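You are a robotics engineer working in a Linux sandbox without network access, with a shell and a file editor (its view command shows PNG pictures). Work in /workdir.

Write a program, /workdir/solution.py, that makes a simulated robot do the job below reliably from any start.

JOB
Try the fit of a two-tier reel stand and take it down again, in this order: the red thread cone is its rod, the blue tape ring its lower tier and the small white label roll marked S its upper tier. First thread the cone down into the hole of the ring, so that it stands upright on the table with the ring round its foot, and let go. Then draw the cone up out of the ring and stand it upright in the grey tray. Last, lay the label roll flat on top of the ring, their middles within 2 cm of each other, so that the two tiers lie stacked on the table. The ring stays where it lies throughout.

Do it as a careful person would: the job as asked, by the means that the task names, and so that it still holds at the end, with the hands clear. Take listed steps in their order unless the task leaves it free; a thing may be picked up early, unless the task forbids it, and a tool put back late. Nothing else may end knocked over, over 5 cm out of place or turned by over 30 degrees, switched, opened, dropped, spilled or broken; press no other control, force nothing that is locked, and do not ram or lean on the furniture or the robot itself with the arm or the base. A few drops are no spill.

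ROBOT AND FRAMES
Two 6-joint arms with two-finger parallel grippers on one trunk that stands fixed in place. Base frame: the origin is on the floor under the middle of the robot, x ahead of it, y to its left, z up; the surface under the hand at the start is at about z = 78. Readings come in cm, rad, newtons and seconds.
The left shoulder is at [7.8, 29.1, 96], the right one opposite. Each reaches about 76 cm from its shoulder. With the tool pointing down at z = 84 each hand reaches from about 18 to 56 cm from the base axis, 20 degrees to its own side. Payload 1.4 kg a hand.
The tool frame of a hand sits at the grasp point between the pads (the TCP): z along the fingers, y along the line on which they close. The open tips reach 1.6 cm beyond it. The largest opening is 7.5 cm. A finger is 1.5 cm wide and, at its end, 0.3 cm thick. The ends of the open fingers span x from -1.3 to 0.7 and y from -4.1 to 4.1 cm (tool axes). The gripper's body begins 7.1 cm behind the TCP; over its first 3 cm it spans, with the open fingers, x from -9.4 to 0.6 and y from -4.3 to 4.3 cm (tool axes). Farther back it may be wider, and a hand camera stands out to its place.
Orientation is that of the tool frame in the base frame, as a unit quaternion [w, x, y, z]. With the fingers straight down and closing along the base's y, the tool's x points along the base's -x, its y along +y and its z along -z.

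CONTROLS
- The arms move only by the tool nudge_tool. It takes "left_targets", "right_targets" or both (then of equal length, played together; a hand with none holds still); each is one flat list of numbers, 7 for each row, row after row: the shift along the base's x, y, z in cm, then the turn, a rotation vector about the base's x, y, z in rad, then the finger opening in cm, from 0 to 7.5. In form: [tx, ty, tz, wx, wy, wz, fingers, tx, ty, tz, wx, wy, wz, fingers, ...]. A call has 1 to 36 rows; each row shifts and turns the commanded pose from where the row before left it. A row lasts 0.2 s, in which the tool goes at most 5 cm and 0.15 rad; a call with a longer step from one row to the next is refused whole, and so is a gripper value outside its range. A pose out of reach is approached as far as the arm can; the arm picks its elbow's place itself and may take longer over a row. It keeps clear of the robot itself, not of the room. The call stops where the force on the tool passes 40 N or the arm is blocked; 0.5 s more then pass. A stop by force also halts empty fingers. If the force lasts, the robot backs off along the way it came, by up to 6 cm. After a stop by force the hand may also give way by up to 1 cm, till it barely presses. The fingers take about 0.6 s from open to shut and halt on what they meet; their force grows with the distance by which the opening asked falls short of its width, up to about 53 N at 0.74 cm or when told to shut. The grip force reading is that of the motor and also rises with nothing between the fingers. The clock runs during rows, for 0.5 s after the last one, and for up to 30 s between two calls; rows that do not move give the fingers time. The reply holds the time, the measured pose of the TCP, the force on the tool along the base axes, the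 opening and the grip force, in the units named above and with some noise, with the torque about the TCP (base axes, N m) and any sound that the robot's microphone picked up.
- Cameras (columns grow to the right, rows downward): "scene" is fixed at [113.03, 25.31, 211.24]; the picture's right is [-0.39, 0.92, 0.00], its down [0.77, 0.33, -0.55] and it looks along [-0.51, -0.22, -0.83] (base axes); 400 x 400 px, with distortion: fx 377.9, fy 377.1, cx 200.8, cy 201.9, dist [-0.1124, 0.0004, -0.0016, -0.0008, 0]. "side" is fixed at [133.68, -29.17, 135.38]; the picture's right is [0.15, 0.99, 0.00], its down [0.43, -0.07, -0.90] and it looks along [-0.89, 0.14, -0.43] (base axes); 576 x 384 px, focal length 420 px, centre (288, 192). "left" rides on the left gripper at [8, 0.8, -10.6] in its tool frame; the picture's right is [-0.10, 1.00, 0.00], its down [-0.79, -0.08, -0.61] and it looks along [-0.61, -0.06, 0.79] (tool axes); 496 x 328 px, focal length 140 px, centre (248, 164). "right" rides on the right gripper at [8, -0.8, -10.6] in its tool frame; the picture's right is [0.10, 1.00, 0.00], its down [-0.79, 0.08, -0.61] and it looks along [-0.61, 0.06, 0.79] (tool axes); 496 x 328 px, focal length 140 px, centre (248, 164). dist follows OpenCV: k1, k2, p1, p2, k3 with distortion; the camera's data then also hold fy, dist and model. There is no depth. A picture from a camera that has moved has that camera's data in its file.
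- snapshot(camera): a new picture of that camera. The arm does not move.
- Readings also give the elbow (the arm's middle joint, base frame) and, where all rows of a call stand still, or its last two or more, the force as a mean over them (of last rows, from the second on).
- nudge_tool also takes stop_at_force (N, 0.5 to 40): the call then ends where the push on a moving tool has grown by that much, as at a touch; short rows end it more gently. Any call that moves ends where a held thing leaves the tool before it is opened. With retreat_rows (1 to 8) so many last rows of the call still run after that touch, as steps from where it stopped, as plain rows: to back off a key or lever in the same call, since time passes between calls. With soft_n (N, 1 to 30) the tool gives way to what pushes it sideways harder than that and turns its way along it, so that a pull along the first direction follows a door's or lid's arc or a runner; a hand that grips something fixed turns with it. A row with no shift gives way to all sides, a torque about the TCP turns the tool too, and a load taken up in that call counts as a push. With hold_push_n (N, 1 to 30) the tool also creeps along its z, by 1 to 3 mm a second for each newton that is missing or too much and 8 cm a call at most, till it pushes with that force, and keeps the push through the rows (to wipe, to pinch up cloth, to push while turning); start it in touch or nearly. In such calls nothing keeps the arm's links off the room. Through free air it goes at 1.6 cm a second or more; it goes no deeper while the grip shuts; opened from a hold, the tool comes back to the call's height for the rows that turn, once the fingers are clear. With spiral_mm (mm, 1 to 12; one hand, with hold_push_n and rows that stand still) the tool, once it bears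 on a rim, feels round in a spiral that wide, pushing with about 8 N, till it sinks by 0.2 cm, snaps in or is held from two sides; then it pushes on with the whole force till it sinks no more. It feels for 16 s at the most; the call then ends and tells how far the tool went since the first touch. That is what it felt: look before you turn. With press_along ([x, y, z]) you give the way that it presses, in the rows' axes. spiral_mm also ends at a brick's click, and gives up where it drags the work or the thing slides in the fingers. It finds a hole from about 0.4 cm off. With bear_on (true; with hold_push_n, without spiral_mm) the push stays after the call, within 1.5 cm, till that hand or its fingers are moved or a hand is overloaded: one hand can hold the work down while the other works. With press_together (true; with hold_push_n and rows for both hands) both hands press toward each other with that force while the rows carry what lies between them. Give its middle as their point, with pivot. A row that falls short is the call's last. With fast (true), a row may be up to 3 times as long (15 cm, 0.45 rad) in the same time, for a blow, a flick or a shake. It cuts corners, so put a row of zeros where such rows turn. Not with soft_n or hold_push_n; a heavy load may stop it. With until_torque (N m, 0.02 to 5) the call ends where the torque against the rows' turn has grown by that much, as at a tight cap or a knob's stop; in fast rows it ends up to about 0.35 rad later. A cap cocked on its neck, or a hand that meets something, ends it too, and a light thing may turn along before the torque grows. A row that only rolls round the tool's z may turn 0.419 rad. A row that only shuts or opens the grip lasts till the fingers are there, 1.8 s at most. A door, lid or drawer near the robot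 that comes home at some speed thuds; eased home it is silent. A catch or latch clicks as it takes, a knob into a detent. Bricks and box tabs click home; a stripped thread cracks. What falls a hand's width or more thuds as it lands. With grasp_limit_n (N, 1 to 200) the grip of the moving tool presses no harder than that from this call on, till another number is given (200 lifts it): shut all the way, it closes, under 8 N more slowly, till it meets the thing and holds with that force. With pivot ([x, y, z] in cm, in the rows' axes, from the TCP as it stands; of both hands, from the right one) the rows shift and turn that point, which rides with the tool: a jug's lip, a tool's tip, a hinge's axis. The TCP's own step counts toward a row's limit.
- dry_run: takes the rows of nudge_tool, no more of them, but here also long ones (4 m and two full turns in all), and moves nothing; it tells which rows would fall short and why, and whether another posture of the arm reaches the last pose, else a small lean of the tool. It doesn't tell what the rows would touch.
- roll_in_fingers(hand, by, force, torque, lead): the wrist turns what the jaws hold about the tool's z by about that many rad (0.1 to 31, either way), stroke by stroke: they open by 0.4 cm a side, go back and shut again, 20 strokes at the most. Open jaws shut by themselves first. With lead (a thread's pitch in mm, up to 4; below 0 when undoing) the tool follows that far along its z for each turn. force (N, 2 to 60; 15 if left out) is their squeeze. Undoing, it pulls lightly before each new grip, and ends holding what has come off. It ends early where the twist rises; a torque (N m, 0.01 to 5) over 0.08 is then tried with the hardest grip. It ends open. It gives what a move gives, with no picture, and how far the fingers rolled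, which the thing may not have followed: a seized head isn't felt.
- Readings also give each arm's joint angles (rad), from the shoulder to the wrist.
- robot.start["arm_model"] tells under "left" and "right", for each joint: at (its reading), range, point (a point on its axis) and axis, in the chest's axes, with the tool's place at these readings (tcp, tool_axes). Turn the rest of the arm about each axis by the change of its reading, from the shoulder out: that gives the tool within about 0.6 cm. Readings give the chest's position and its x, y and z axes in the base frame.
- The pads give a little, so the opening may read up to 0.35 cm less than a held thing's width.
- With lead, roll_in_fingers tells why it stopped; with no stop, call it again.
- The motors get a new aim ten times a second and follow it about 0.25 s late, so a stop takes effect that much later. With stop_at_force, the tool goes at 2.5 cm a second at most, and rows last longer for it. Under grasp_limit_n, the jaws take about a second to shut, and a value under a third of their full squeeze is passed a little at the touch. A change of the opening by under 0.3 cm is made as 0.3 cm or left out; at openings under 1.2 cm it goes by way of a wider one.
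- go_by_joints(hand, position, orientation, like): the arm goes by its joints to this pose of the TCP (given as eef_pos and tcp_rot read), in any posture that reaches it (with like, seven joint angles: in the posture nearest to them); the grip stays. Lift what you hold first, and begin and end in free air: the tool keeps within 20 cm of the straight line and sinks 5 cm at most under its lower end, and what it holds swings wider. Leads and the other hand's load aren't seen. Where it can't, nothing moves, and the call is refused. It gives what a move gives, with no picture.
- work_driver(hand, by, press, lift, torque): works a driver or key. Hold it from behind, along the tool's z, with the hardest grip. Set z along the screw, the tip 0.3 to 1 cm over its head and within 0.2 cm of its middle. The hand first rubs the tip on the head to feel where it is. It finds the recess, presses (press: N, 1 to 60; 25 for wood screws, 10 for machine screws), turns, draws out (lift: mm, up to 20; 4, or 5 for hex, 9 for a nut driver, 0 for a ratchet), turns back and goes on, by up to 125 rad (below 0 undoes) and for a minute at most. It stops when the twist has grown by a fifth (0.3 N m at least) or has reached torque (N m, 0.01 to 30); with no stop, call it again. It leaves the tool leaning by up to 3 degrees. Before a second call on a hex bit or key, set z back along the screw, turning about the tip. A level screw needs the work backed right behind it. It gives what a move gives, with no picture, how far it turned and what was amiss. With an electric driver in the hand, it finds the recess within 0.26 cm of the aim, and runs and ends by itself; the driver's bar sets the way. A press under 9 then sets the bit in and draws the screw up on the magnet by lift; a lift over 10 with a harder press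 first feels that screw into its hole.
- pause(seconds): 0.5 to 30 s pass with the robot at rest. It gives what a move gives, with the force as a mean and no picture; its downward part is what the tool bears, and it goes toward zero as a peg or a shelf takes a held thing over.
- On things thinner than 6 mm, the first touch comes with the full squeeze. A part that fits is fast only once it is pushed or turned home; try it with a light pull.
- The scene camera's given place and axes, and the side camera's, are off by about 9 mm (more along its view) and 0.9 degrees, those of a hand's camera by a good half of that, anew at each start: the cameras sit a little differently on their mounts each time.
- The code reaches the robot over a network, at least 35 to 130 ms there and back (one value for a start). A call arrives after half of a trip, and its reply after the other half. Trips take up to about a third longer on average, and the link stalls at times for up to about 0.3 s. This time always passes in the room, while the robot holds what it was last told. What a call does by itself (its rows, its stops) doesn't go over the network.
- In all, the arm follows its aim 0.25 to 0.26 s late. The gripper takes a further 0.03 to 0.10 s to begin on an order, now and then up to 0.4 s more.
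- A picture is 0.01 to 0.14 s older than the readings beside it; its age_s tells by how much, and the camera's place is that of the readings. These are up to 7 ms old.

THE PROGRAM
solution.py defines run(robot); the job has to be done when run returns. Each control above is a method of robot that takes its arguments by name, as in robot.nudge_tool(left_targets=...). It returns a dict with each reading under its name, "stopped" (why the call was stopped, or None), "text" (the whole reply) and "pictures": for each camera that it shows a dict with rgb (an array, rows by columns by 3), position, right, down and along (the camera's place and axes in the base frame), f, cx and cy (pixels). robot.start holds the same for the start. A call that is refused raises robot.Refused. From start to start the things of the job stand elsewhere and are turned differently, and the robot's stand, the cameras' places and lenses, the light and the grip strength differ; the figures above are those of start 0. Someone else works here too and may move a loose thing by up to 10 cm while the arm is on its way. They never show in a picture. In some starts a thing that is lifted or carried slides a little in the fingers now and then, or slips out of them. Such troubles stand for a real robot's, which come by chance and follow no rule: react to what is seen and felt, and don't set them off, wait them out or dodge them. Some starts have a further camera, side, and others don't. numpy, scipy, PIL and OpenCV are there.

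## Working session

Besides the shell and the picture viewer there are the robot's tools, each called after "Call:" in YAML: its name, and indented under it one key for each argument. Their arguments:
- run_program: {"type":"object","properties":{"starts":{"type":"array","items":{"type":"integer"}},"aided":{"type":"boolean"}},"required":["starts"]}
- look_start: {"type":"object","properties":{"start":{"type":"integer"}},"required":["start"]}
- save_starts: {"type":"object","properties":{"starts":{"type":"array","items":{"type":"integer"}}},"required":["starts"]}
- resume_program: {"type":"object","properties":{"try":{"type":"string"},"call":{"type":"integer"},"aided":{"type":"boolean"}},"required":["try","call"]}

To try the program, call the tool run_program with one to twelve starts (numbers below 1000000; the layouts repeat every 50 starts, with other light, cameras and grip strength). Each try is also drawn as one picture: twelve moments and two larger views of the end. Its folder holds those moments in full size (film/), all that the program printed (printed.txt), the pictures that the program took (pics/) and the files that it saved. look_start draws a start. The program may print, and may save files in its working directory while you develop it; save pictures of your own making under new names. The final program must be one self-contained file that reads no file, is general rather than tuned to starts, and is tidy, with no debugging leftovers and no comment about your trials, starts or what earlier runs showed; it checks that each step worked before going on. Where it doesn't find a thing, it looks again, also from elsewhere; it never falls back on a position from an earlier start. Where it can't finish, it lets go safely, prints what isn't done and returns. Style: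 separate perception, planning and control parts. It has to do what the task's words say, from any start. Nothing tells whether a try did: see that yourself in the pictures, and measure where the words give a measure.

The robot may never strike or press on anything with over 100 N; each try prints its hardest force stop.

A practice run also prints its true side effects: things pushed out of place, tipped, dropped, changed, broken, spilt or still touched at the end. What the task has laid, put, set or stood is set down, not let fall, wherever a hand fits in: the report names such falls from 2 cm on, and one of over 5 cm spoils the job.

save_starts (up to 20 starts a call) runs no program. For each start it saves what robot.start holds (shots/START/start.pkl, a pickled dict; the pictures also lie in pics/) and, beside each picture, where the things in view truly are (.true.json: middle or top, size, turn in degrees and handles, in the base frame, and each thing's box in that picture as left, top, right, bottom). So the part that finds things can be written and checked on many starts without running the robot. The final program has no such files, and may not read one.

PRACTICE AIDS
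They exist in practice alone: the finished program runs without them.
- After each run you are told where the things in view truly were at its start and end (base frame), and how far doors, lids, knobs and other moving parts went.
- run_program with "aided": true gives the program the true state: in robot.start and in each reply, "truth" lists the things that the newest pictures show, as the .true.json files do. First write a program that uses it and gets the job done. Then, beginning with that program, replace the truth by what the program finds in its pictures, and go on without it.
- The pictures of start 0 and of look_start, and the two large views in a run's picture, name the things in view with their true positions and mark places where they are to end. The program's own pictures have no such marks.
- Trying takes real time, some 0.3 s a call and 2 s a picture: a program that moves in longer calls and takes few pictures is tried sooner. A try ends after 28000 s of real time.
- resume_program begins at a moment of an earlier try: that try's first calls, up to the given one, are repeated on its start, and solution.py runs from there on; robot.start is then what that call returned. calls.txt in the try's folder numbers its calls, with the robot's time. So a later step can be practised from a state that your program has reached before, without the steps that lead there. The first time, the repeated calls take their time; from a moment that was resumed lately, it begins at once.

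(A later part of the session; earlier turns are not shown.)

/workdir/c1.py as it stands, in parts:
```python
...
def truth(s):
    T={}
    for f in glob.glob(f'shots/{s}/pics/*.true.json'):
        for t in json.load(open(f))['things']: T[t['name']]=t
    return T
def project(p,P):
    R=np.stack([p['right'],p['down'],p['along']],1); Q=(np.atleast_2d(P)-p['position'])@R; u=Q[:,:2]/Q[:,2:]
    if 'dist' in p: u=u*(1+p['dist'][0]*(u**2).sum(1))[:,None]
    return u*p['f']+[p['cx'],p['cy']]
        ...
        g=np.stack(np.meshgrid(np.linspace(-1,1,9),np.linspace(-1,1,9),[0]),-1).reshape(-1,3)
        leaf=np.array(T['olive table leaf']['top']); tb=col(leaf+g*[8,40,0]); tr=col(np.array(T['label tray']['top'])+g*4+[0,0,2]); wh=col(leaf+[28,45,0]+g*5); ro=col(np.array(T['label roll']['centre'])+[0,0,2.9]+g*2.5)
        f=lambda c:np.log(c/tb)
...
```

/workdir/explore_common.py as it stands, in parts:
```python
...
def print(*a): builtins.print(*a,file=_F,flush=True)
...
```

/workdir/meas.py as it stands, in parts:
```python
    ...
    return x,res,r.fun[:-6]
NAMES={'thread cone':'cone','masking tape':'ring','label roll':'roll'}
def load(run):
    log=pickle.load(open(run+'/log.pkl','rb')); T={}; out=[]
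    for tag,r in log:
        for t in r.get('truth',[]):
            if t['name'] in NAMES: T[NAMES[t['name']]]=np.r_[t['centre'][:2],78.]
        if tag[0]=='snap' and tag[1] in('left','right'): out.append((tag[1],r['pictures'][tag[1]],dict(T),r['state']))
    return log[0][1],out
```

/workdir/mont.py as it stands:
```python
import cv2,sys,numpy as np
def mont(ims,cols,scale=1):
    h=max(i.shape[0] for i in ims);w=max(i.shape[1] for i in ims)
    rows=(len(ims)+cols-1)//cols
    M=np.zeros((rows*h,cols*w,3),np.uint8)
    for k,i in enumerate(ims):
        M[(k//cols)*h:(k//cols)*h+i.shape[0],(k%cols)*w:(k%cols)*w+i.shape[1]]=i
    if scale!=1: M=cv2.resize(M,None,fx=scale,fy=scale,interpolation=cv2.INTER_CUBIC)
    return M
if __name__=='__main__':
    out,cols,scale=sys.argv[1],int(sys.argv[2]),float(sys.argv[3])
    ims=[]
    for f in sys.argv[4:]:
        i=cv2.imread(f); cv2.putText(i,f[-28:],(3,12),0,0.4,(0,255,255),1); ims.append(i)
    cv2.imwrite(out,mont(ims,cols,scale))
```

View /workdir/v/a.png

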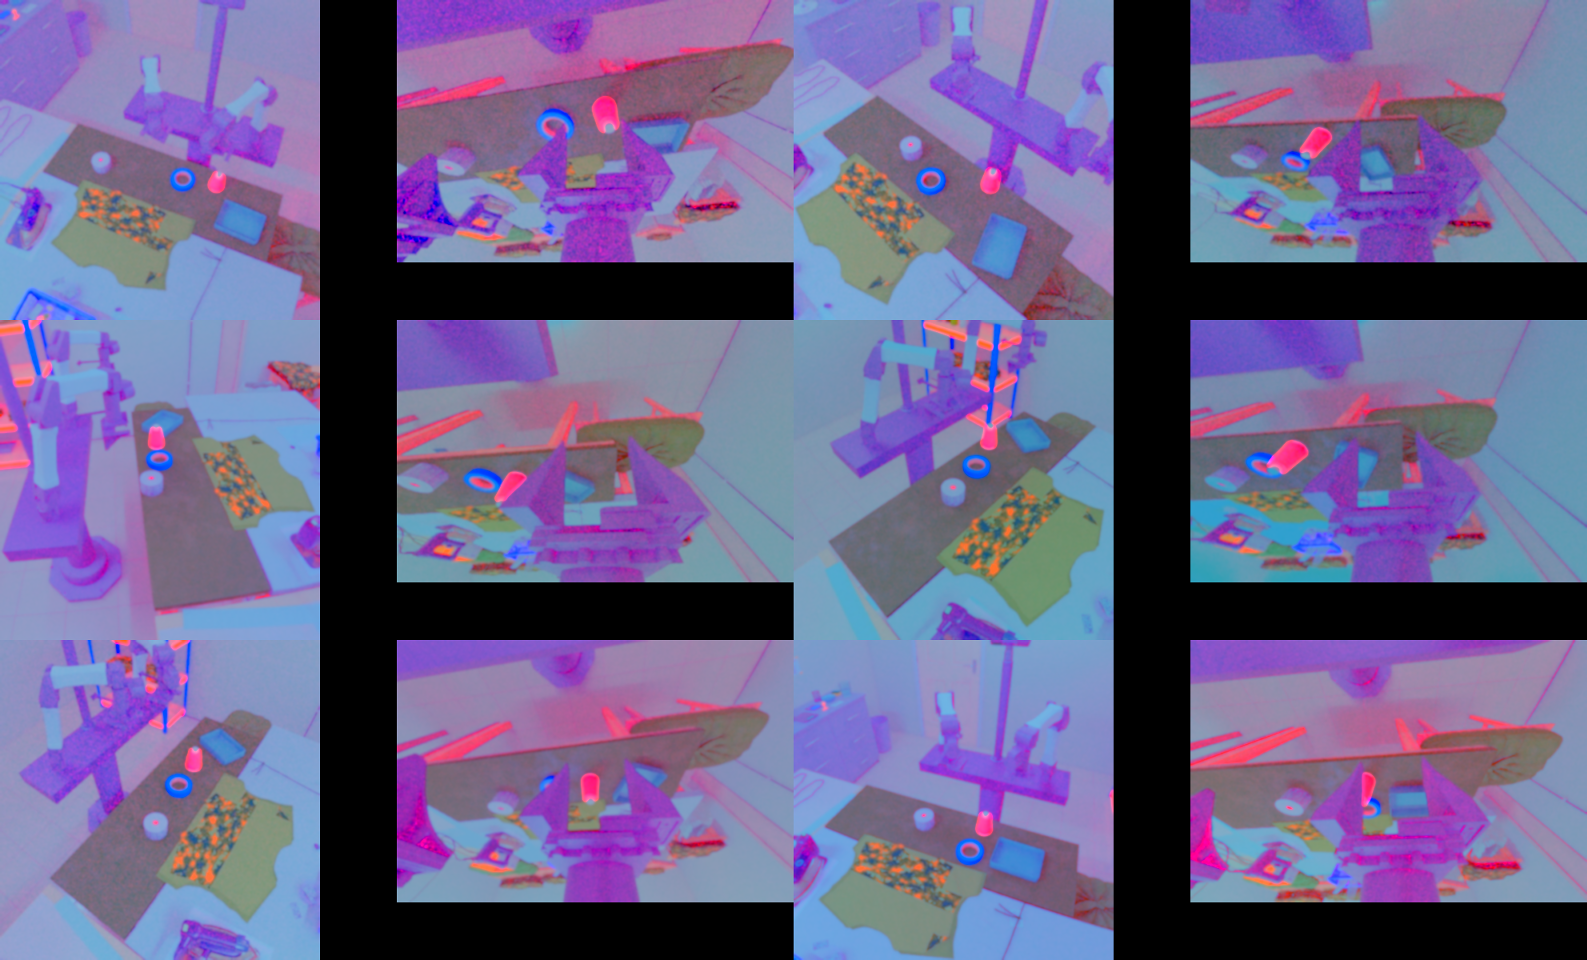

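```bash
mkdir -p /workdir/src; cd /workdir; cat > src/a_head.py <<'E'
"""Try the fit of a two-tier reel stand and take it down again.

The left hand threads the cone into the ring, lets go, draws it out and stands it in the tray.
The right hand takes the label roll by its wall, one finger in the core, and lays it on the ring.
Lengths are in cm, angles in rad, places in the base frame. A thing's origin is the middle of its foot.
"""
from dataclasses import dataclass
from typing import Callable, Optional

import cv2
import numpy as np
from scipy.ndimage import gaussian_filter1d, map_coordinates
from scipy.spatial.transform import Rotation

TABLE_Z = 78.0
WORK_AREA = np.array([[20.0, -62.0], [80.0, 62.0]])
UP = np.array([0.0, 0.0, 1.0])

CONE_PROFILE = ((3.0, 0.5), (3.4, 1.05), (2.3, 9.95), (1.3, 10.3))  # (radius, height) of the red thread
CONE_RADIUS, CONE_HEIGHT = 3.4, 11.8
RING_RADIUS, RING_BLUE_RADIUS, RING_HOLE_RADIUS, RING_HEIGHT = 5.62, 4.11, 3.8, 2.45
ROLL_RADIUS, ROLL_HOLE_RADIUS, ROLL_HEIGHT = 4.52, 1.22, 5.8
TRAY_HALF, TRAY_HEIGHT, TRAY_FLOOR = np.array([10.0, 7.0]), 4.0, 0.4

FULL_OPENING = 7.5
FINGER_TIP = 1.6    # tool z of the finger's end
FINGER_FACE = 0.65  # tool x of its straight face, the one toward the hand camera
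FINGER_SECTIONS = np.array([  # tool z, thickness, tool x of the sloped face
    [1.45, 0.28, -0.42], [1.0, 0.36, -0.83], [0.5, 0.46, -1.34], [0.0, 0.55, -1.74], [-1.0, 0.73, -2.35],
    [-2.0, 1.09, -2.93], [-3.0, 1.54, -3.32], [-4.0, 1.98, -3.8], [-5.0, 2.35, -4.3]])


class Failure(Exception):
    """A step that cannot be finished."""


# ---------------------------------------------------------------------------------------------- geometry

def turn(vector):
    return Rotation.from_rotvec(vector).as_matrix()


def turn_vector(matrix):
    return Rotation.from_matrix(matrix).as_rotvec()


def norm(vector):
    return float(np.linalg.norm(vector))


def unit(vector):
    return vector / np.maximum(np.linalg.norm(vector, axis=-1, keepdims=True), 1e-12)


def level(vector):
    """The horizontal part of a vector."""
    return vector * [1.0, 1.0, 0.0]


def at_height(place, z):
    return np.array([place[0], place[1], z])


def turn_between(a, b):
    """Rotation vector of the shortest turn that takes direction a to direction b."""
    axis = np.cross(a, b)
    return unit(axis) * np.arctan2(norm(axis), a @ b)


def circle(radius, z, count):
    angles = np.arange(count) * 2 * np.pi / count
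    return np.stack([radius * np.cos(angles), radius * np.sin(angles), np.full(count, float(z))], 1)


class Pose:
    def __init__(self, position, axes=None):
        self.position = np.array(position, float)
        self.axes = np.eye(3) if axes is None else np.array(axes, float)

    def __matmul__(self, other):
        return Pose(self.apply(other.position), self.axes @ other.axes)

    def apply(self, points):
        return np.asarray(points) @ self.axes.T + self.position

    def inverse(self):
        return Pose(-self.position @ self.axes, self.axes.T)

    def shifted(self, shift):
        return Pose(self.position + shift, self.axes)

    @property
    def axis(self):
        return self.axes[:, 2]

    @property
    def lean(self):
        return norm(turn_between(UP, self.axis))


E
cat > src/b_percept.py <<'E'
# -------------------------------------------------------------------------------------------- perception

RED, BLUE, BRIGHT, COOL = range(4)           # colour layers in which edges are sought
LEAST_EDGE = np.array([6.0, 6.0, 8.0, 3.0])  # grey levels per pixel, for each layer


def camera_pose(picture):
    axes = np.stack([picture["right"], picture["down"], picture["along"]], 1)
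    return Pose(picture["position"], Rotation.from_matrix(axes).as_matrix())


class View:
    """A picture with its camera, and a mask of what the robot or a nearer thing hides in it."""

    def __init__(self, picture):
        self.rgb = np.asarray(picture["rgb"], np.float32)
        self.camera = camera_pose(picture)
        self.focal = np.array([picture["f"], picture.get("fy", picture["f"])])
        self.centre = np.array([picture["cx"], picture["cy"]])
        self.distortion = np.array(picture.get("dist", np.zeros(5)), float)
        self.size = np.array(self.rgb.shape[1::-1])
        self.hidden = np.zeros(self.rgb.shape[:2], np.uint8)
        red, green, blue = np.moveaxis(self.rgb, 2, 0)
        self.layers = np.stack([red - green, blue - (red + green) / 2, (red + green + blue) / 3, blue - red])
        self.smooth = cv2.GaussianBlur(self.rgb, (0, 0), 0.8) + 3.0

    def project(self, points):
        local = (points - self.camera.position) @ self.camera.axes
        depth = np.maximum(local[..., 2], 0.5)
        x, y = local[..., 0] / depth, local[..., 1] / depth
        if self.distortion.any():
            k1, k2, p1, p2, k3 = self.distortion[:5]
            r2 = np.minimum(x * x + y * y, 1.5)
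            gain = 1 + r2 * (k1 + r2 * (k2 + r2 * k3))
            x, y = (x * gain + 2 * p1 * x * y + p2 * (r2 + 2 * x * x),
                    y * gain + 2 * p2 * x * y + p1 * (r2 + 2 * y * y))
        return np.stack([x, y], -1) * self.focal + self.centre

    def point_at(self, pixel, z):
        """Where the ray through a pixel meets a level plane, or None."""
        flat = (np.asarray(pixel, float) - self.centre) / self.focal
        flat = cv2.undistortPoints(flat.reshape(1, 1, 2), np.eye(3), self.distortion).ravel()
        ray = self.camera.axes @ [flat[0], flat[1], 1.0]
        depth = (z - self.camera.position[2]) / min(ray[2], -1e-9)
        return self.camera.position + depth * ray if 0 < depth < 400 else None

    def lookup(self, image, pixels):
        index = np.clip(np.rint(pixels), 0, self.size - 1).astype(int)
        return image[index[..., 1], index[..., 0]]

    def shows(self, pixels):
        inside = np.all((pixels > 2) & (pixels < self.size - 3), -1)
        return inside & (self.lookup(self.hidden, pixels) == 0)

    def cover(self, points):
        """Mask of the convex hull of some points."""
        mask = np.zeros_like(self.hidden)
        pixels = np.clip(np.rint(self.project(points)), -5000, 5000).astype(np.int32)
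        cv2.fillConvexPoly(mask, cv2.convexHull(pixels), 1)
        return mask

    def hide(self, points):
        self.hidden |= cv2.dilate(self.cover(points), np.ones((5, 5), np.uint8))


# An outline is an array of edge samples in a thing's own frame, as seen from an eye. Each row holds the point,
# the edge's direction, a direction toward the side on which the layer is higher, and that layer.

def edge_rows(points, along, higher, layer):
    rows = np.empty((len(points), 10))
    rows[:, :3], rows[:, 3:6], rows[:, 6:9], rows[:, 9] = points, along, higher, layer
    return rows


def line_edge(start, end, higher, layer, spacing=0.4):
    start, end = np.asarray(start, float), np.asarray(end, float)
    count = max(1, round(norm(end - start) / spacing))
    share = (np.arange(count)[:, None] + 0.5) / count
    return edge_rows(start + share * (end - start), unit(end - start), higher, layer)


def rim_edge(radius, z, layer, higher_inside=True, count=64):
    outward = circle(1.0, 0.0, count)
    return edge_rows(circle(radius, z, count), np.cross(UP, outward), -outward if higher_inside else outward, layer)


def faces_eye(lower, upper, eye, count=64):
    """Which parts of the band between two (radius, height) points of a round thing face the eye."""
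    return ((upper[1] - lower[1]) * (circle(1.0, 0.0, count) @ eye - lower[0])
            + (lower[0] - upper[0]) * (eye[2] - lower[1])) > 0


def round_silhouette(profile, eye, layer):
    """Silhouette of a convex round thing: a list of its rims, from the foot up, and then of its flanks."""
    closed = [(0.0, profile[0][1]), *profile, (0.0, profile[-1][1])]
    facing = [faces_eye(a, b, eye) for a, b in zip(closed, closed[1:])]
    edges = [rim_edge(*point, layer)[facing[i] != facing[i + 1]] for i, point in enumerate(profile)]
    for (r0, z0), (r1, z1) in zip(profile, profile[1:]):
        cosine = (r0 + (r1 - r0) / (z1 - z0) * (eye[2] - z0)) / max(norm(eye[:2]), 1e-6)
        if abs(cosine) < 0.98:
            for angle in np.arctan2(eye[1], eye[0]) + np.array([-1, 1]) * np.arccos(cosine):
                outward = np.array([np.cos(angle), np.sin(angle), 0.0])
                edges.append(line_edge(r0 * outward + z0 * UP, r1 * outward + z1 * UP, -outward, layer))
    return edges


def cone_outline(eye):
    rows = np.vstack(round_silhouette(CONE_PROFILE, eye, RED))
    aside = np.abs(rows[:, :3] @ unit(np.cross(UP, eye)))
    return rows[(rows[:, 2] < CONE_PROFILE[2][1] - 0.01) | (aside > 1.6)]  # the white neck hides the rest


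def ring_outline(eye):
    profile = ((RING_RADIUS, 0.0), (RING_RADIUS, RING_HEIGHT))
    near_rim = rim_edge(*profile[1], BRIGHT)[faces_eye(*profile, eye)]
    core = rim_edge(RING_BLUE_RADIUS, RING_HEIGHT, BLUE, higher_inside=False)
    return np.vstack([*round_silhouette(profile, eye, BLUE), near_rim, core])


def roll_outline(_eye):
    return np.vstack([rim_edge(ROLL_RADIUS, ROLL_HEIGHT, BRIGHT),
                      rim_edge(ROLL_HOLE_RADIUS, ROLL_HEIGHT, BRIGHT, higher_inside=False, count=20)])


def tray_sides():
    """Start, end and outward direction of each side of the tray's foot."""
    corners = np.array([[1, 1, 0], [-1, 1, 0], [-1, -1, 0], [1, -1, 0]]) * np.append(TRAY_HALF, 0.0)
    return [(a, b, unit(np.cross(b - a, UP))) for a, b in zip(corners, np.roll(corners, -1, 0))]


def tray_outline(eye):
    edges = []
    for start, end, outward in tray_sides():
        height = 0.0 if (eye - start) @ outward > 0 else TRAY_HEIGHT
        edges.append(line_edge(start + height * UP, end + height * UP, -outward, COOL, spacing=0.7)[1:-1])
    return np.vstack(edges)


def finger_lines(opening, side):
    """The outer and the inner silhouette line of one finger, in the tool frame."""
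    z, thickness, slope_x = FINGER_SECTIONS.T
    outer = np.stack([np.full_like(z, FINGER_FACE), side * (opening / 2 + thickness), z], 1)
    inner = np.stack([slope_x, np.full_like(z, side * opening / 2), z], 1)
    return outer, inner


def gripper_outline(opening):
    edges = []
    for side in (-1, 1):
        outer, inner = finger_lines(opening, side)
        for line, away in ((outer, side), (inner[:7], -side)):
            edges += [line_edge(a, b, [0, away, 0], BRIGHT, spacing=0.25) for a, b in zip(line, line[1:])]
        tip = [FINGER_FACE, side * (opening / 2 + 0.1), FINGER_TIP]
        edges.append(edge_rows([tip] * 3, [0, 1, 0], [0, 0, 1], BRIGHT))
    return np.vstack(edges)


def gripper_parts(opening):
    """Point sets whose hulls cover the fingers and the gripper's body, in the tool frame."""
    parts = [np.array([[x, y, z] for x in (FINGER_FACE, -9.4) for y in (-6.0, 6.0) for z in (-6.5, -13.0)])]
    for side in (-1, 1):
        outer, inner = finger_lines(opening, side)
        tip = [FINGER_FACE, side * opening / 2, FINGER_TIP]
        root = [[FINGER_FACE, side * (opening / 2 + y), -7.0] for y in (0.0, 3.2)]
        parts += [np.vstack([tip, outer[:5], inner[:5]]), np.vstack([outer[4:], inner[4:], root])]
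    return parts


@dataclass
class Fit:
    pose: Pose
    covariance: np.ndarray  # of the shift (base axes) and the turn (own axes)
    support: float          # share of the outline's samples in view that lie on an edge
    seen: float             # share of the outline that is in view


def seek_edges(view, rows, pose, reach):
    """For each outline sample in view: the nearest strong edge across it, its normal, and whether there is one."""
    points = pose.apply(rows[:, :3])
    pixels = view.project(points)
    along = unit(view.project(points + 0.01 * rows[:, 3:6] @ pose.axes.T) - pixels)
    higher = view.project(points + 0.01 * rows[:, 6:9] @ pose.axes.T) - pixels
    normal = along[:, ::-1] * [-1, 1]
    normal *= np.where(np.sum(normal * higher, 1) < 0, -1, 1)[:, None]
    step, margin = 0.25, 8
    offsets = np.arange(-reach / step - margin, reach / step + margin + 1) * step
    probes = (pixels[:, None, None] + offsets[:, None, None] * normal[:, None, None]
              + np.array([-0.7, 0.0, 0.7])[:, None] * along[:, None, None])
    layer = np.broadcast_to(rows[:, 9, None, None], probes.shape[:-1])
    profile = map_coordinates(view.layers, [layer, probes[..., 1], probes[..., 0]], order=1, mode="nearest")
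    slope = gaussian_filter1d(profile.mean(2), 2.5, axis=1, order=1, mode="nearest") / step
    is_peak = (slope >= np.roll(slope, 1, 1)) & (slope > np.roll(slope, -1, 1)) & (np.abs(offsets) <= reach)
    best = np.argmax(is_peak * slope / (1 + (offsets / reach) ** 2), 1).clip(1, len(offsets) - 2)
    index = np.arange(len(rows))
    before, peak, after = (slope[index, best + k] for k in (-1, 0, 1))
    offset = offsets[best] + step * 0.5 * np.clip((before - after) / (before - 2 * peak + after - 1e-9), -1, 1)
    edges = pixels + offset[:, None] * normal
    found = is_peak[index, best] & (peak > LEAST_EDGE[rows[:, 9].astype(int)]) & view.shows(edges)
    return edges, normal, found


def fit_outline(view, outline, guess, spread, reaches=(6, 4, 2, 2)):
    """Shift and turn a thing till its outline lies on the picture's edges; spread is how far it may be off."""
    spread = np.maximum(np.array(spread, float), 1e-5)
    change, pose = np.zeros(6), guess
    for reach in reaches:
        rows = outline(pose.inverse().apply(view.camera.position))
        in_view = view.shows(view.project(pose.apply(rows[:, :3])))
        if in_view.sum() < 12:
            return None
        edges, normal, found = seek_edges(view, rows[in_view], pose, reach)
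        local, edges, normal = rows[in_view][found, :3], edges[found], normal[found]
        for _ in range(5):
            points = pose.apply(local)
            pixels = view.project(points)
            miss = np.sum((pixels - edges) * normal, 1)
            pull = np.stack([np.sum((view.project(points + 0.01 * e) - pixels) * normal, 1) / 0.01
                             for e in np.eye(3)], 1)
            jacobian = np.hstack([pull, np.cross(local, pull @ pose.axes)])
            weight = 1 / (1 + (miss / (0.25 * reach)) ** 2) / (0.5 * reach) ** 2
            covariance = np.linalg.inv(jacobian.T @ (jacobian * weight[:, None]) + np.diag(spread ** -2))
            change -= covariance @ (jacobian.T @ (weight * miss) + change / spread ** 2)
            pose = Pose(guess.position + change[:3], guess.axes @ turn(change[3:]))
    return Fit(pose, covariance, np.sum(np.abs(miss) < 0.9) / in_view.sum(), in_view.mean())


def in_work_area(place):
    return bool(np.all((place[:2] > WORK_AREA[0]) & (place[:2] < WORK_AREA[1])))


def colour_patches(view, channel, ratio, height, width):
    """Places on the table of the patches in which one colour channel prevails and that are of a likely size."""
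    others = np.delete(view.smooth, channel, 2).max(2)
    mask = (view.smooth[..., channel] > ratio * others + 6) & (view.hidden == 0)
    mask = cv2.morphologyEx(mask.astype(np.uint8), cv2.MORPH_CLOSE, np.ones((3, 3), np.uint8))
    count, labels, stats, _ = cv2.connectedComponentsWithStats(mask)
    places = []
    for label in sorted(range(1, count), key=lambda i: -stats[i, cv2.CC_STAT_AREA])[:10]:
        hull = cv2.moments(cv2.convexHull(cv2.findNonZero((labels == label).astype(np.uint8))))
        if hull["m00"] < 30:
            continue
        place = view.point_at([hull["m10"] / hull["m00"], hull["m01"] / hull["m00"]], TABLE_Z + height)
        if place is not None and in_work_area(place):
            depth = (place - view.camera.position) @ view.camera.axis
            if 0.3 < np.sqrt(hull["m00"]) * depth / view.focal[0] / width < 2.2:
                places.append(at_height(place, TABLE_Z))
    return places[:4]


def table_grid(spacing):
    x, y = (np.arange(low, high, spacing) for low, high in WORK_AREA.T)
    return np.stack(np.meshgrid(x, y, [TABLE_Z], indexing="ij"), -1).reshape(-1, 3)


def best_places(places, scores, least, count=3):
    """Indices of the best scores, each a few cm from the better ones."""
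    scores, chosen = scores.copy(), []
    while len(chosen) < count and len(scores) and scores.max() > least:
        chosen.append(int(np.argmax(scores)))
        scores[np.linalg.norm(places - places[chosen[-1]], axis=1) < 4.0] = -np.inf
    return chosen


def cone_guesses(view):
    return [Pose(place) for place in colour_patches(view, 0, 1.9, 5.0, 7.5)]


def ring_guesses(view):
    return [Pose(place) for place in colour_patches(view, 2, 1.3, 1.3, 10.0)]


def roll_guesses(view, lift=0.0):
    """Places where a bright disc with a dark middle stands out from its surroundings."""
    places = table_grid(0.5) + lift * UP
    places = places[view.shows(view.project(places + ROLL_HEIGHT * UP))]
    brightness = np.log(view.smooth.mean(2))
    hole, face, around = (view.lookup(brightness, view.project(places[:, None] + circle(r, ROLL_HEIGHT, n)))
                          for r, n in ((0.0, 1), (2.9, 12), (5.8, 12)))
    dimmest = np.sort(face, 1)[:, 1]
    scores = np.minimum(dimmest - hole[:, 0], 2 * (dimmest - np.median(around, 1)))
    return [Pose(places[i]) for i in best_places(places, scores, 0.2)]


def tray_guesses(view):
    """Places and turns at which a cool grey box stands out from the warmer table all round."""
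    red, green, blue = np.log(np.moveaxis(view.smooth, 2, 0))
    coolness, brightness = blue - red, green
    greyish = (np.abs(coolness) < 0.45) & (np.abs(green - red) < 0.35)
    places = table_grid(1.5)
    places = places[view.shows(view.project(places))]
    scores = []
    yaws = np.arange(18) * np.pi / 18
    for yaw in yaws:
        axes, contrast, valid = turn(yaw * UP), [], []
        for start, end, outward in tray_sides():
            line = (start + np.linspace(0.12, 0.88, 5)[:, None] * (end - start)) @ axes.T
            outward = axes @ outward
            far = (view.camera.position - places - line[0]) @ outward < 0
            line = places[:, None] + line + (TRAY_HEIGHT * far)[:, None, None] * UP
            inner, outer = view.project(line - 1.3 * outward), view.project(line + 1.3 * outward)
            step = view.lookup(coolness, inner) - view.lookup(coolness, outer)
            lighter = view.lookup(brightness, inner) > view.lookup(brightness, outer) - 0.4
            contrast.append(np.clip(step / 0.3, -1, 1) * view.lookup(greyish, inner) * lighter)
            valid.append(view.shows(inner) & view.shows(outer))
        contrast, valid = np.hstack(contrast), np.hstack(valid)
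        scores.append(np.sum(contrast * valid, 1) / np.maximum(valid.sum(1), 14))
    scores = np.array(scores)
    return [Pose(places[i], turn(yaws[np.argmax(scores[:, i])] * UP))
            for i in best_places(places, scores.max(0), 0.4)]


@dataclass(frozen=True)
class Thing:
    name: str
    radius: float
    height: float
    outline: Callable
    guesses: Callable
    least_support: float
    is_round: bool = True

    def hull(self):
        """Points whose hull covers the thing, in its own frame."""
        if self is CONE:
            return np.vstack([circle(r, z, 16) for r, z in ((3.0, 0.0), *CONE_PROFILE, (1.3, CONE_HEIGHT))])
        if self.is_round:
            return np.vstack([circle(self.radius, z, 24) for z in (0.0, self.height)])
        return np.array([corner + z * UP for corner, _, _ in tray_sides() for z in (0.0, self.height)])


CONE = Thing("thread cone", CONE_RADIUS, CONE_HEIGHT, cone_outline, cone_guesses, 0.65)
RING = Thing("tape ring", RING_RADIUS, RING_HEIGHT, ring_outline, ring_guesses, 0.6)
ROLL = Thing("label roll", ROLL_RADIUS, ROLL_HEIGHT, roll_outline, roll_guesses, 0.6)
TRAY = Thing("tray", norm(TRAY_HALF), TRAY_HEIGHT, tray_outline, tray_guesses, 0.5, is_round=False)


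def fit_thing(view, thing, guess, rise=0.0, lean=0.0, shift=3.0, reaches=(6, 4, 2, 2)):
    """Fit a thing near a guess; it may also be higher or lower by about rise, and lean by about lean."""
    spread = [shift, shift, rise, lean, lean, 0.0 if thing.is_round else 0.2]
    fit = fit_outline(view, thing.outline, guess, spread, reaches)
    return fit if fit and fit.support >= thing.least_support and fit.seen >= 0.3 else None


def find_thing(view, thing, guess=None, rise=0.0, lean=0.0):
    """Fit a thing where it is expected, or else wherever it stands on the table. None if it is not in view."""
    expected = guess and fit_thing(view, thing, guess, rise, lean)
    if expected and expected.support > 0.8:
        return expected
    fits = [expected] + [fit_thing(view, thing, place, rise, lean) for place in thing.guesses(view)]
    return max(filter(None, fits), key=lambda fit: fit.support * np.sqrt(fit.seen), default=None)


E
cat > t1.py <<'E'
import time,sys
exec(open('src/a_head.py').read()+open('src/b_percept.py').read())
from c1 import truth
import pickle
N={CONE:'thread cone',RING:'masking tape',ROLL:'label roll',TRAY:'label tray'}
for s in range(30):
    d=pickle.load(open(f'shots/{s}/start.pkl','rb'));T=truth(s); line='%2d'%s
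    for c in('scene','side'):
        v=View(d['pictures'][c]); t=time.time()
        for th,n in N.items():
            f=find_thing(v,th,None,1.0,0.02); tp=np.array(T[n].get('centre',T[n].get('top')))
            line+=' | %4.1f %.2f'%(norm((f.pose.position-tp)[:2]),f.support) if f else ' |    --    '
        line+=' %.1fs ||'%(time.time()-t)
    print(line)
E
python3 t1.py
```

```text
 0 |  3.3 1.00 |  3.2 1.00 |  3.4 1.00 |  2.7 0.98 0.5s || |  2.5 1.00 |  0.6 1.00 |  0.6 1.00 |  1.6 1.00 0.5s ||
 1 |  0.5 1.00 |  0.4 0.96 |  0.3 1.00 |  0.8 0.97 0.5s || |  2.5 1.00 |  0.9 0.99 |  0.4 1.00 |  1.5 0.93 0.5s ||
 2 |  2.4 1.00 |  1.3 0.98 |  1.0 1.00 |  1.9 0.88 0.5s || |  1.0 0.90 |  0.4 0.87 |  0.6 1.00 |  0.5 0.91 0.4s ||
 3 |  1.4 1.00 |  1.1 1.00 |  0.8 1.00 |  1.4 1.00 0.4s || |  1.3 1.00 |  0.9 1.00 |  0.7 1.00 |  0.6 0.71 0.5s ||
 4 |  2.0 1.00 |  1.8 0.99 |  1.5 1.00 |  2.1 0.98 0.5s || |  0.3 1.00 |  0.6 0.99 |  0.7 1.00 |  0.4 0.97 0.4s ||
 5 |  1.9 1.00 |  1.9 1.00 |  2.4 1.00 |    --     0.5s || |  2.2 1.00 |  0.6 1.00 |  0.4 0.99 |  1.0 0.98 0.4s ||
 6 |  1.2 1.00 |  1.2 0.98 |  1.1 1.00 |  1.4 0.73 0.5s || |  2.6 0.77 |  0.6 1.00 |  1.6 1.00 |  1.5 1.00 0.4s ||
 7 |  1.1 1.00 |  0.8 0.99 |  0.7 1.00 |  1.5 0.51 0.5s || |  1.7 1.00 |  0.7 1.00 |  2.1 1.00 |  0.8 0.98 0.4s ||
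 8 |  1.4 1.00 |  1.3 0.98 |  1.6 1.00 |  1.0 0.88 0.4s || |  2.4 1.00 |  1.1 0.98 |  1.7 1.00 |  1.6 1.00 0.5s ||
 9 |  2.1 1.00 |  2.2 0.99 |  2.6 1.00 |  1.9 0.86 0.5s || |  0.5 1.00 |  0.7 1.00 |  2.0 1.00 |  0.5 0.68 0.4s ||
10 |  1.5 1.00 |  0.8 0.96 |  0.5 0.99 |  2.0 0.94 0.5s || |  0.6 1.00 |  0.2 1.00 |  0.7 1.00 |  0.4 0.63 0.4s ||
11 |  1.6 1.00 |  1.0 1.00 |  1.2 0.99 |  1.2 0.97 0.5s || |  1.4 1.00 |  0.6 1.00 |  0.7 1.00 |  1.0 1.00 0.4s ||
12 |  3.3 1.00 |  2.9 0.97 |  3.1 1.00 |  3.1 1.00 0.5s || |  1.8 0.99 |  1.0 1.00 |  1.1 0.73 |  1.1 0.96 0.4s ||
13 |  1.3 1.00 |  1.3 1.00 |  1.8 1.00 |    --     0.4s || |  1.7 1.00 |  0.5 1.00 |  1.0 1.00 |  0.2 0.83 0.4s ||
14 |  2.0 1.00 |  1.6 1.00 |  1.3 1.00 |  1.8 0.90 0.4s || |  1.6 0.80 |  0.5 1.00 |  0.6 1.00 |  0.5 0.97 0.4s ||
15 |  1.2 1.00 |  0.5 1.00 |  0.3 1.00 |  0.8 1.00 0.5s || |  1.4 1.00 |  1.0 1.00 |  1.0 1.00 |  1.0 1.00 0.4s ||
16 |  2.2 1.00 |  1.8 1.00 |  1.5 1.00 |  2.2 0.90 0.5s || |  2.7 1.00 |  1.5 0.99 |  1.3 1.00 |  1.3 1.00 0.4s ||
17 |  1.7 1.00 |  1.7 1.00 |  1.8 1.00 |    --     0.5s || |  0.4 1.00 |  0.9 1.00 |  0.6 1.00 |  0.2 0.60 0.4s ||
18 |  0.7 1.00 |  0.7 0.98 |  0.6 1.00 |  1.2 0.82 0.4s || |  1.3 1.00 |  0.7 1.00 |  0.3 1.00 |    --     0.4s ||
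19 |  1.9 1.00 |  1.9 0.96 |  1.7 1.00 |  1.8 0.73 0.4s || |  2.3 1.00 |  1.2 0.98 |  2.1 1.00 |  1.4 0.94 0.4s ||
20 |  1.1 1.00 |  1.0 0.95 |  1.1 1.00 |  1.0 0.97 0.4s || |  2.1 1.00 |  2.3 0.98 |  3.8 1.00 |  2.0 0.73 0.4s ||
21 |  1.9 0.99 |  1.8 0.99 |  1.6 0.99 |  1.9 0.99 0.4s || |  0.7 0.82 |  0.9 1.00 |  1.2 0.99 |  1.1 0.99 0.4s ||
22 |  1.9 1.00 |  1.7 1.00 |  2.1 1.00 |  1.2 0.97 0.4s || |  2.2 1.00 |  0.9 1.00 |  0.8 1.00 |  2.1 0.91 0.4s ||
23 |  1.8 1.00 |  2.1 0.99 |  2.1 0.98 |  2.0 1.00 0.4s || |  2.9 1.00 |  1.3 1.00 |  1.5 1.00 |  1.8 0.99 0.4s ||
24 |  1.5 1.00 |  0.6 1.00 |  0.8 1.00 |  0.6 0.83 0.4s || |  2.6 1.00 |  1.5 0.99 |  2.3 1.00 |  1.2 0.62 0.4s ||
25 |  1.5 1.00 |  1.7 0.97 |  1.9 0.99 |  1.6 0.96 0.4s || |  0.3 1.00 |  1.6 0.96 |  2.8 1.00 |  2.0 1.00 0.4s ||
26 |  0.9 1.00 |  0.8 0.96 |  1.5 1.00 |  0.5 0.76 0.4s || |  1.4 1.00 |  0.4 0.99 |  0.5 1.00 |  1.0 0.78 0.4s ||
27 |  2.2 1.00 |  2.1 1.00 |  2.0 1.00 |  2.3 1.00 0.4s || |  1.2 1.00 |  1.2 1.00 |  1.3 1.00 |  1.2 0.66 0.3s ||
28 |  0.6 1.00 |  0.3 1.00 |  0.4 1.00 |  0.2 1.00 0.4s || |  0.2 1.00 |  0.8 1.00 |  1.3 1.00 |  1.1 0.90 0.4s ||
29 |  1.5 1.00 |  1.6 0.97 |  2.2 0.99 |  1.5 0.93 0.5s || |  1.2 1.00 |  0.3 1.00 |  1.8 1.00 |  0.8 0.57 0.4s ||
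```

```bash
cd /workdir; python3 - <<'E'
s=open('src/b_percept.py').read()
s=s.replace("np.array([6.0, 6.0, 8.0, 3.0])","np.array([6.0, 6.0, 8.0, 4.0])")
s=s.replace("""        self.layers = np.stack([red - green, blue - (red + green) / 2, (red + green + blue) / 3, blue - red])
""","""        self.layers = np.stack([red - green, blue - (red + green) / 2, (red + green + blue) / 3,
                                110 * np.log((blue + 10) / (red + 10))])
""")
open('src/b_percept.py','w').write(s)
E
python3 t1.py | awk -F'|' '{print $1,$5,$10}' | paste - - -
```

```text
 0    2.4 0.99 0.5s    0.6 1.00 	 1    1.1 1.00 0.4s    0.4 1.00 	 2    1.3 0.88 0.4s    0.6 1.00 
 3    0.9 1.00 0.5s    0.7 1.00 	 4    2.1 1.00 0.5s    0.7 1.00 	 5    2.0 1.00 0.5s    0.4 0.99 
 6    1.9 0.97 0.5s    1.6 1.00 	 7    1.0 0.89 0.5s    2.1 1.00 	 8    0.4 1.00 0.5s    1.7 1.00 
 9    2.3 1.00 0.5s    2.0 1.00 	10    0.8 1.00 0.5s    0.7 1.00 	11    0.9 1.00 0.4s    0.7 1.00 
12    2.7 0.97 0.4s    1.1 0.73 	13    0.8 1.00 0.4s    1.0 1.00 	14    2.0 1.00 0.4s    0.6 1.00 
15    0.8 1.00 0.5s    1.0 1.00 	16    2.3 1.00 0.5s    1.3 1.00 	17    1.6 1.00 0.4s    0.6 1.00 
18    1.2 1.00 0.5s    0.3 1.00 	19    1.9 1.00 0.4s    2.1 1.00 	20    0.4 1.00 0.4s    3.8 1.00 
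21    1.9 1.00 0.5s    1.2 0.99 	22    1.6 1.00 0.5s    0.8 1.00 	23    2.2 0.99 0.5s    1.5 1.00 
24    0.7 1.00 0.5s    2.3 1.00 	25    2.0 1.00 0.5s    2.8 1.00 	26    0.7 0.96 0.5s    0.5 1.00 
27    2.4 1.00 0.4s    1.3 1.00 	28    1.0 1.00 0.4s    1.3 1.00 	29    1.6 1.00 0.5s    1.8 1.00 
```

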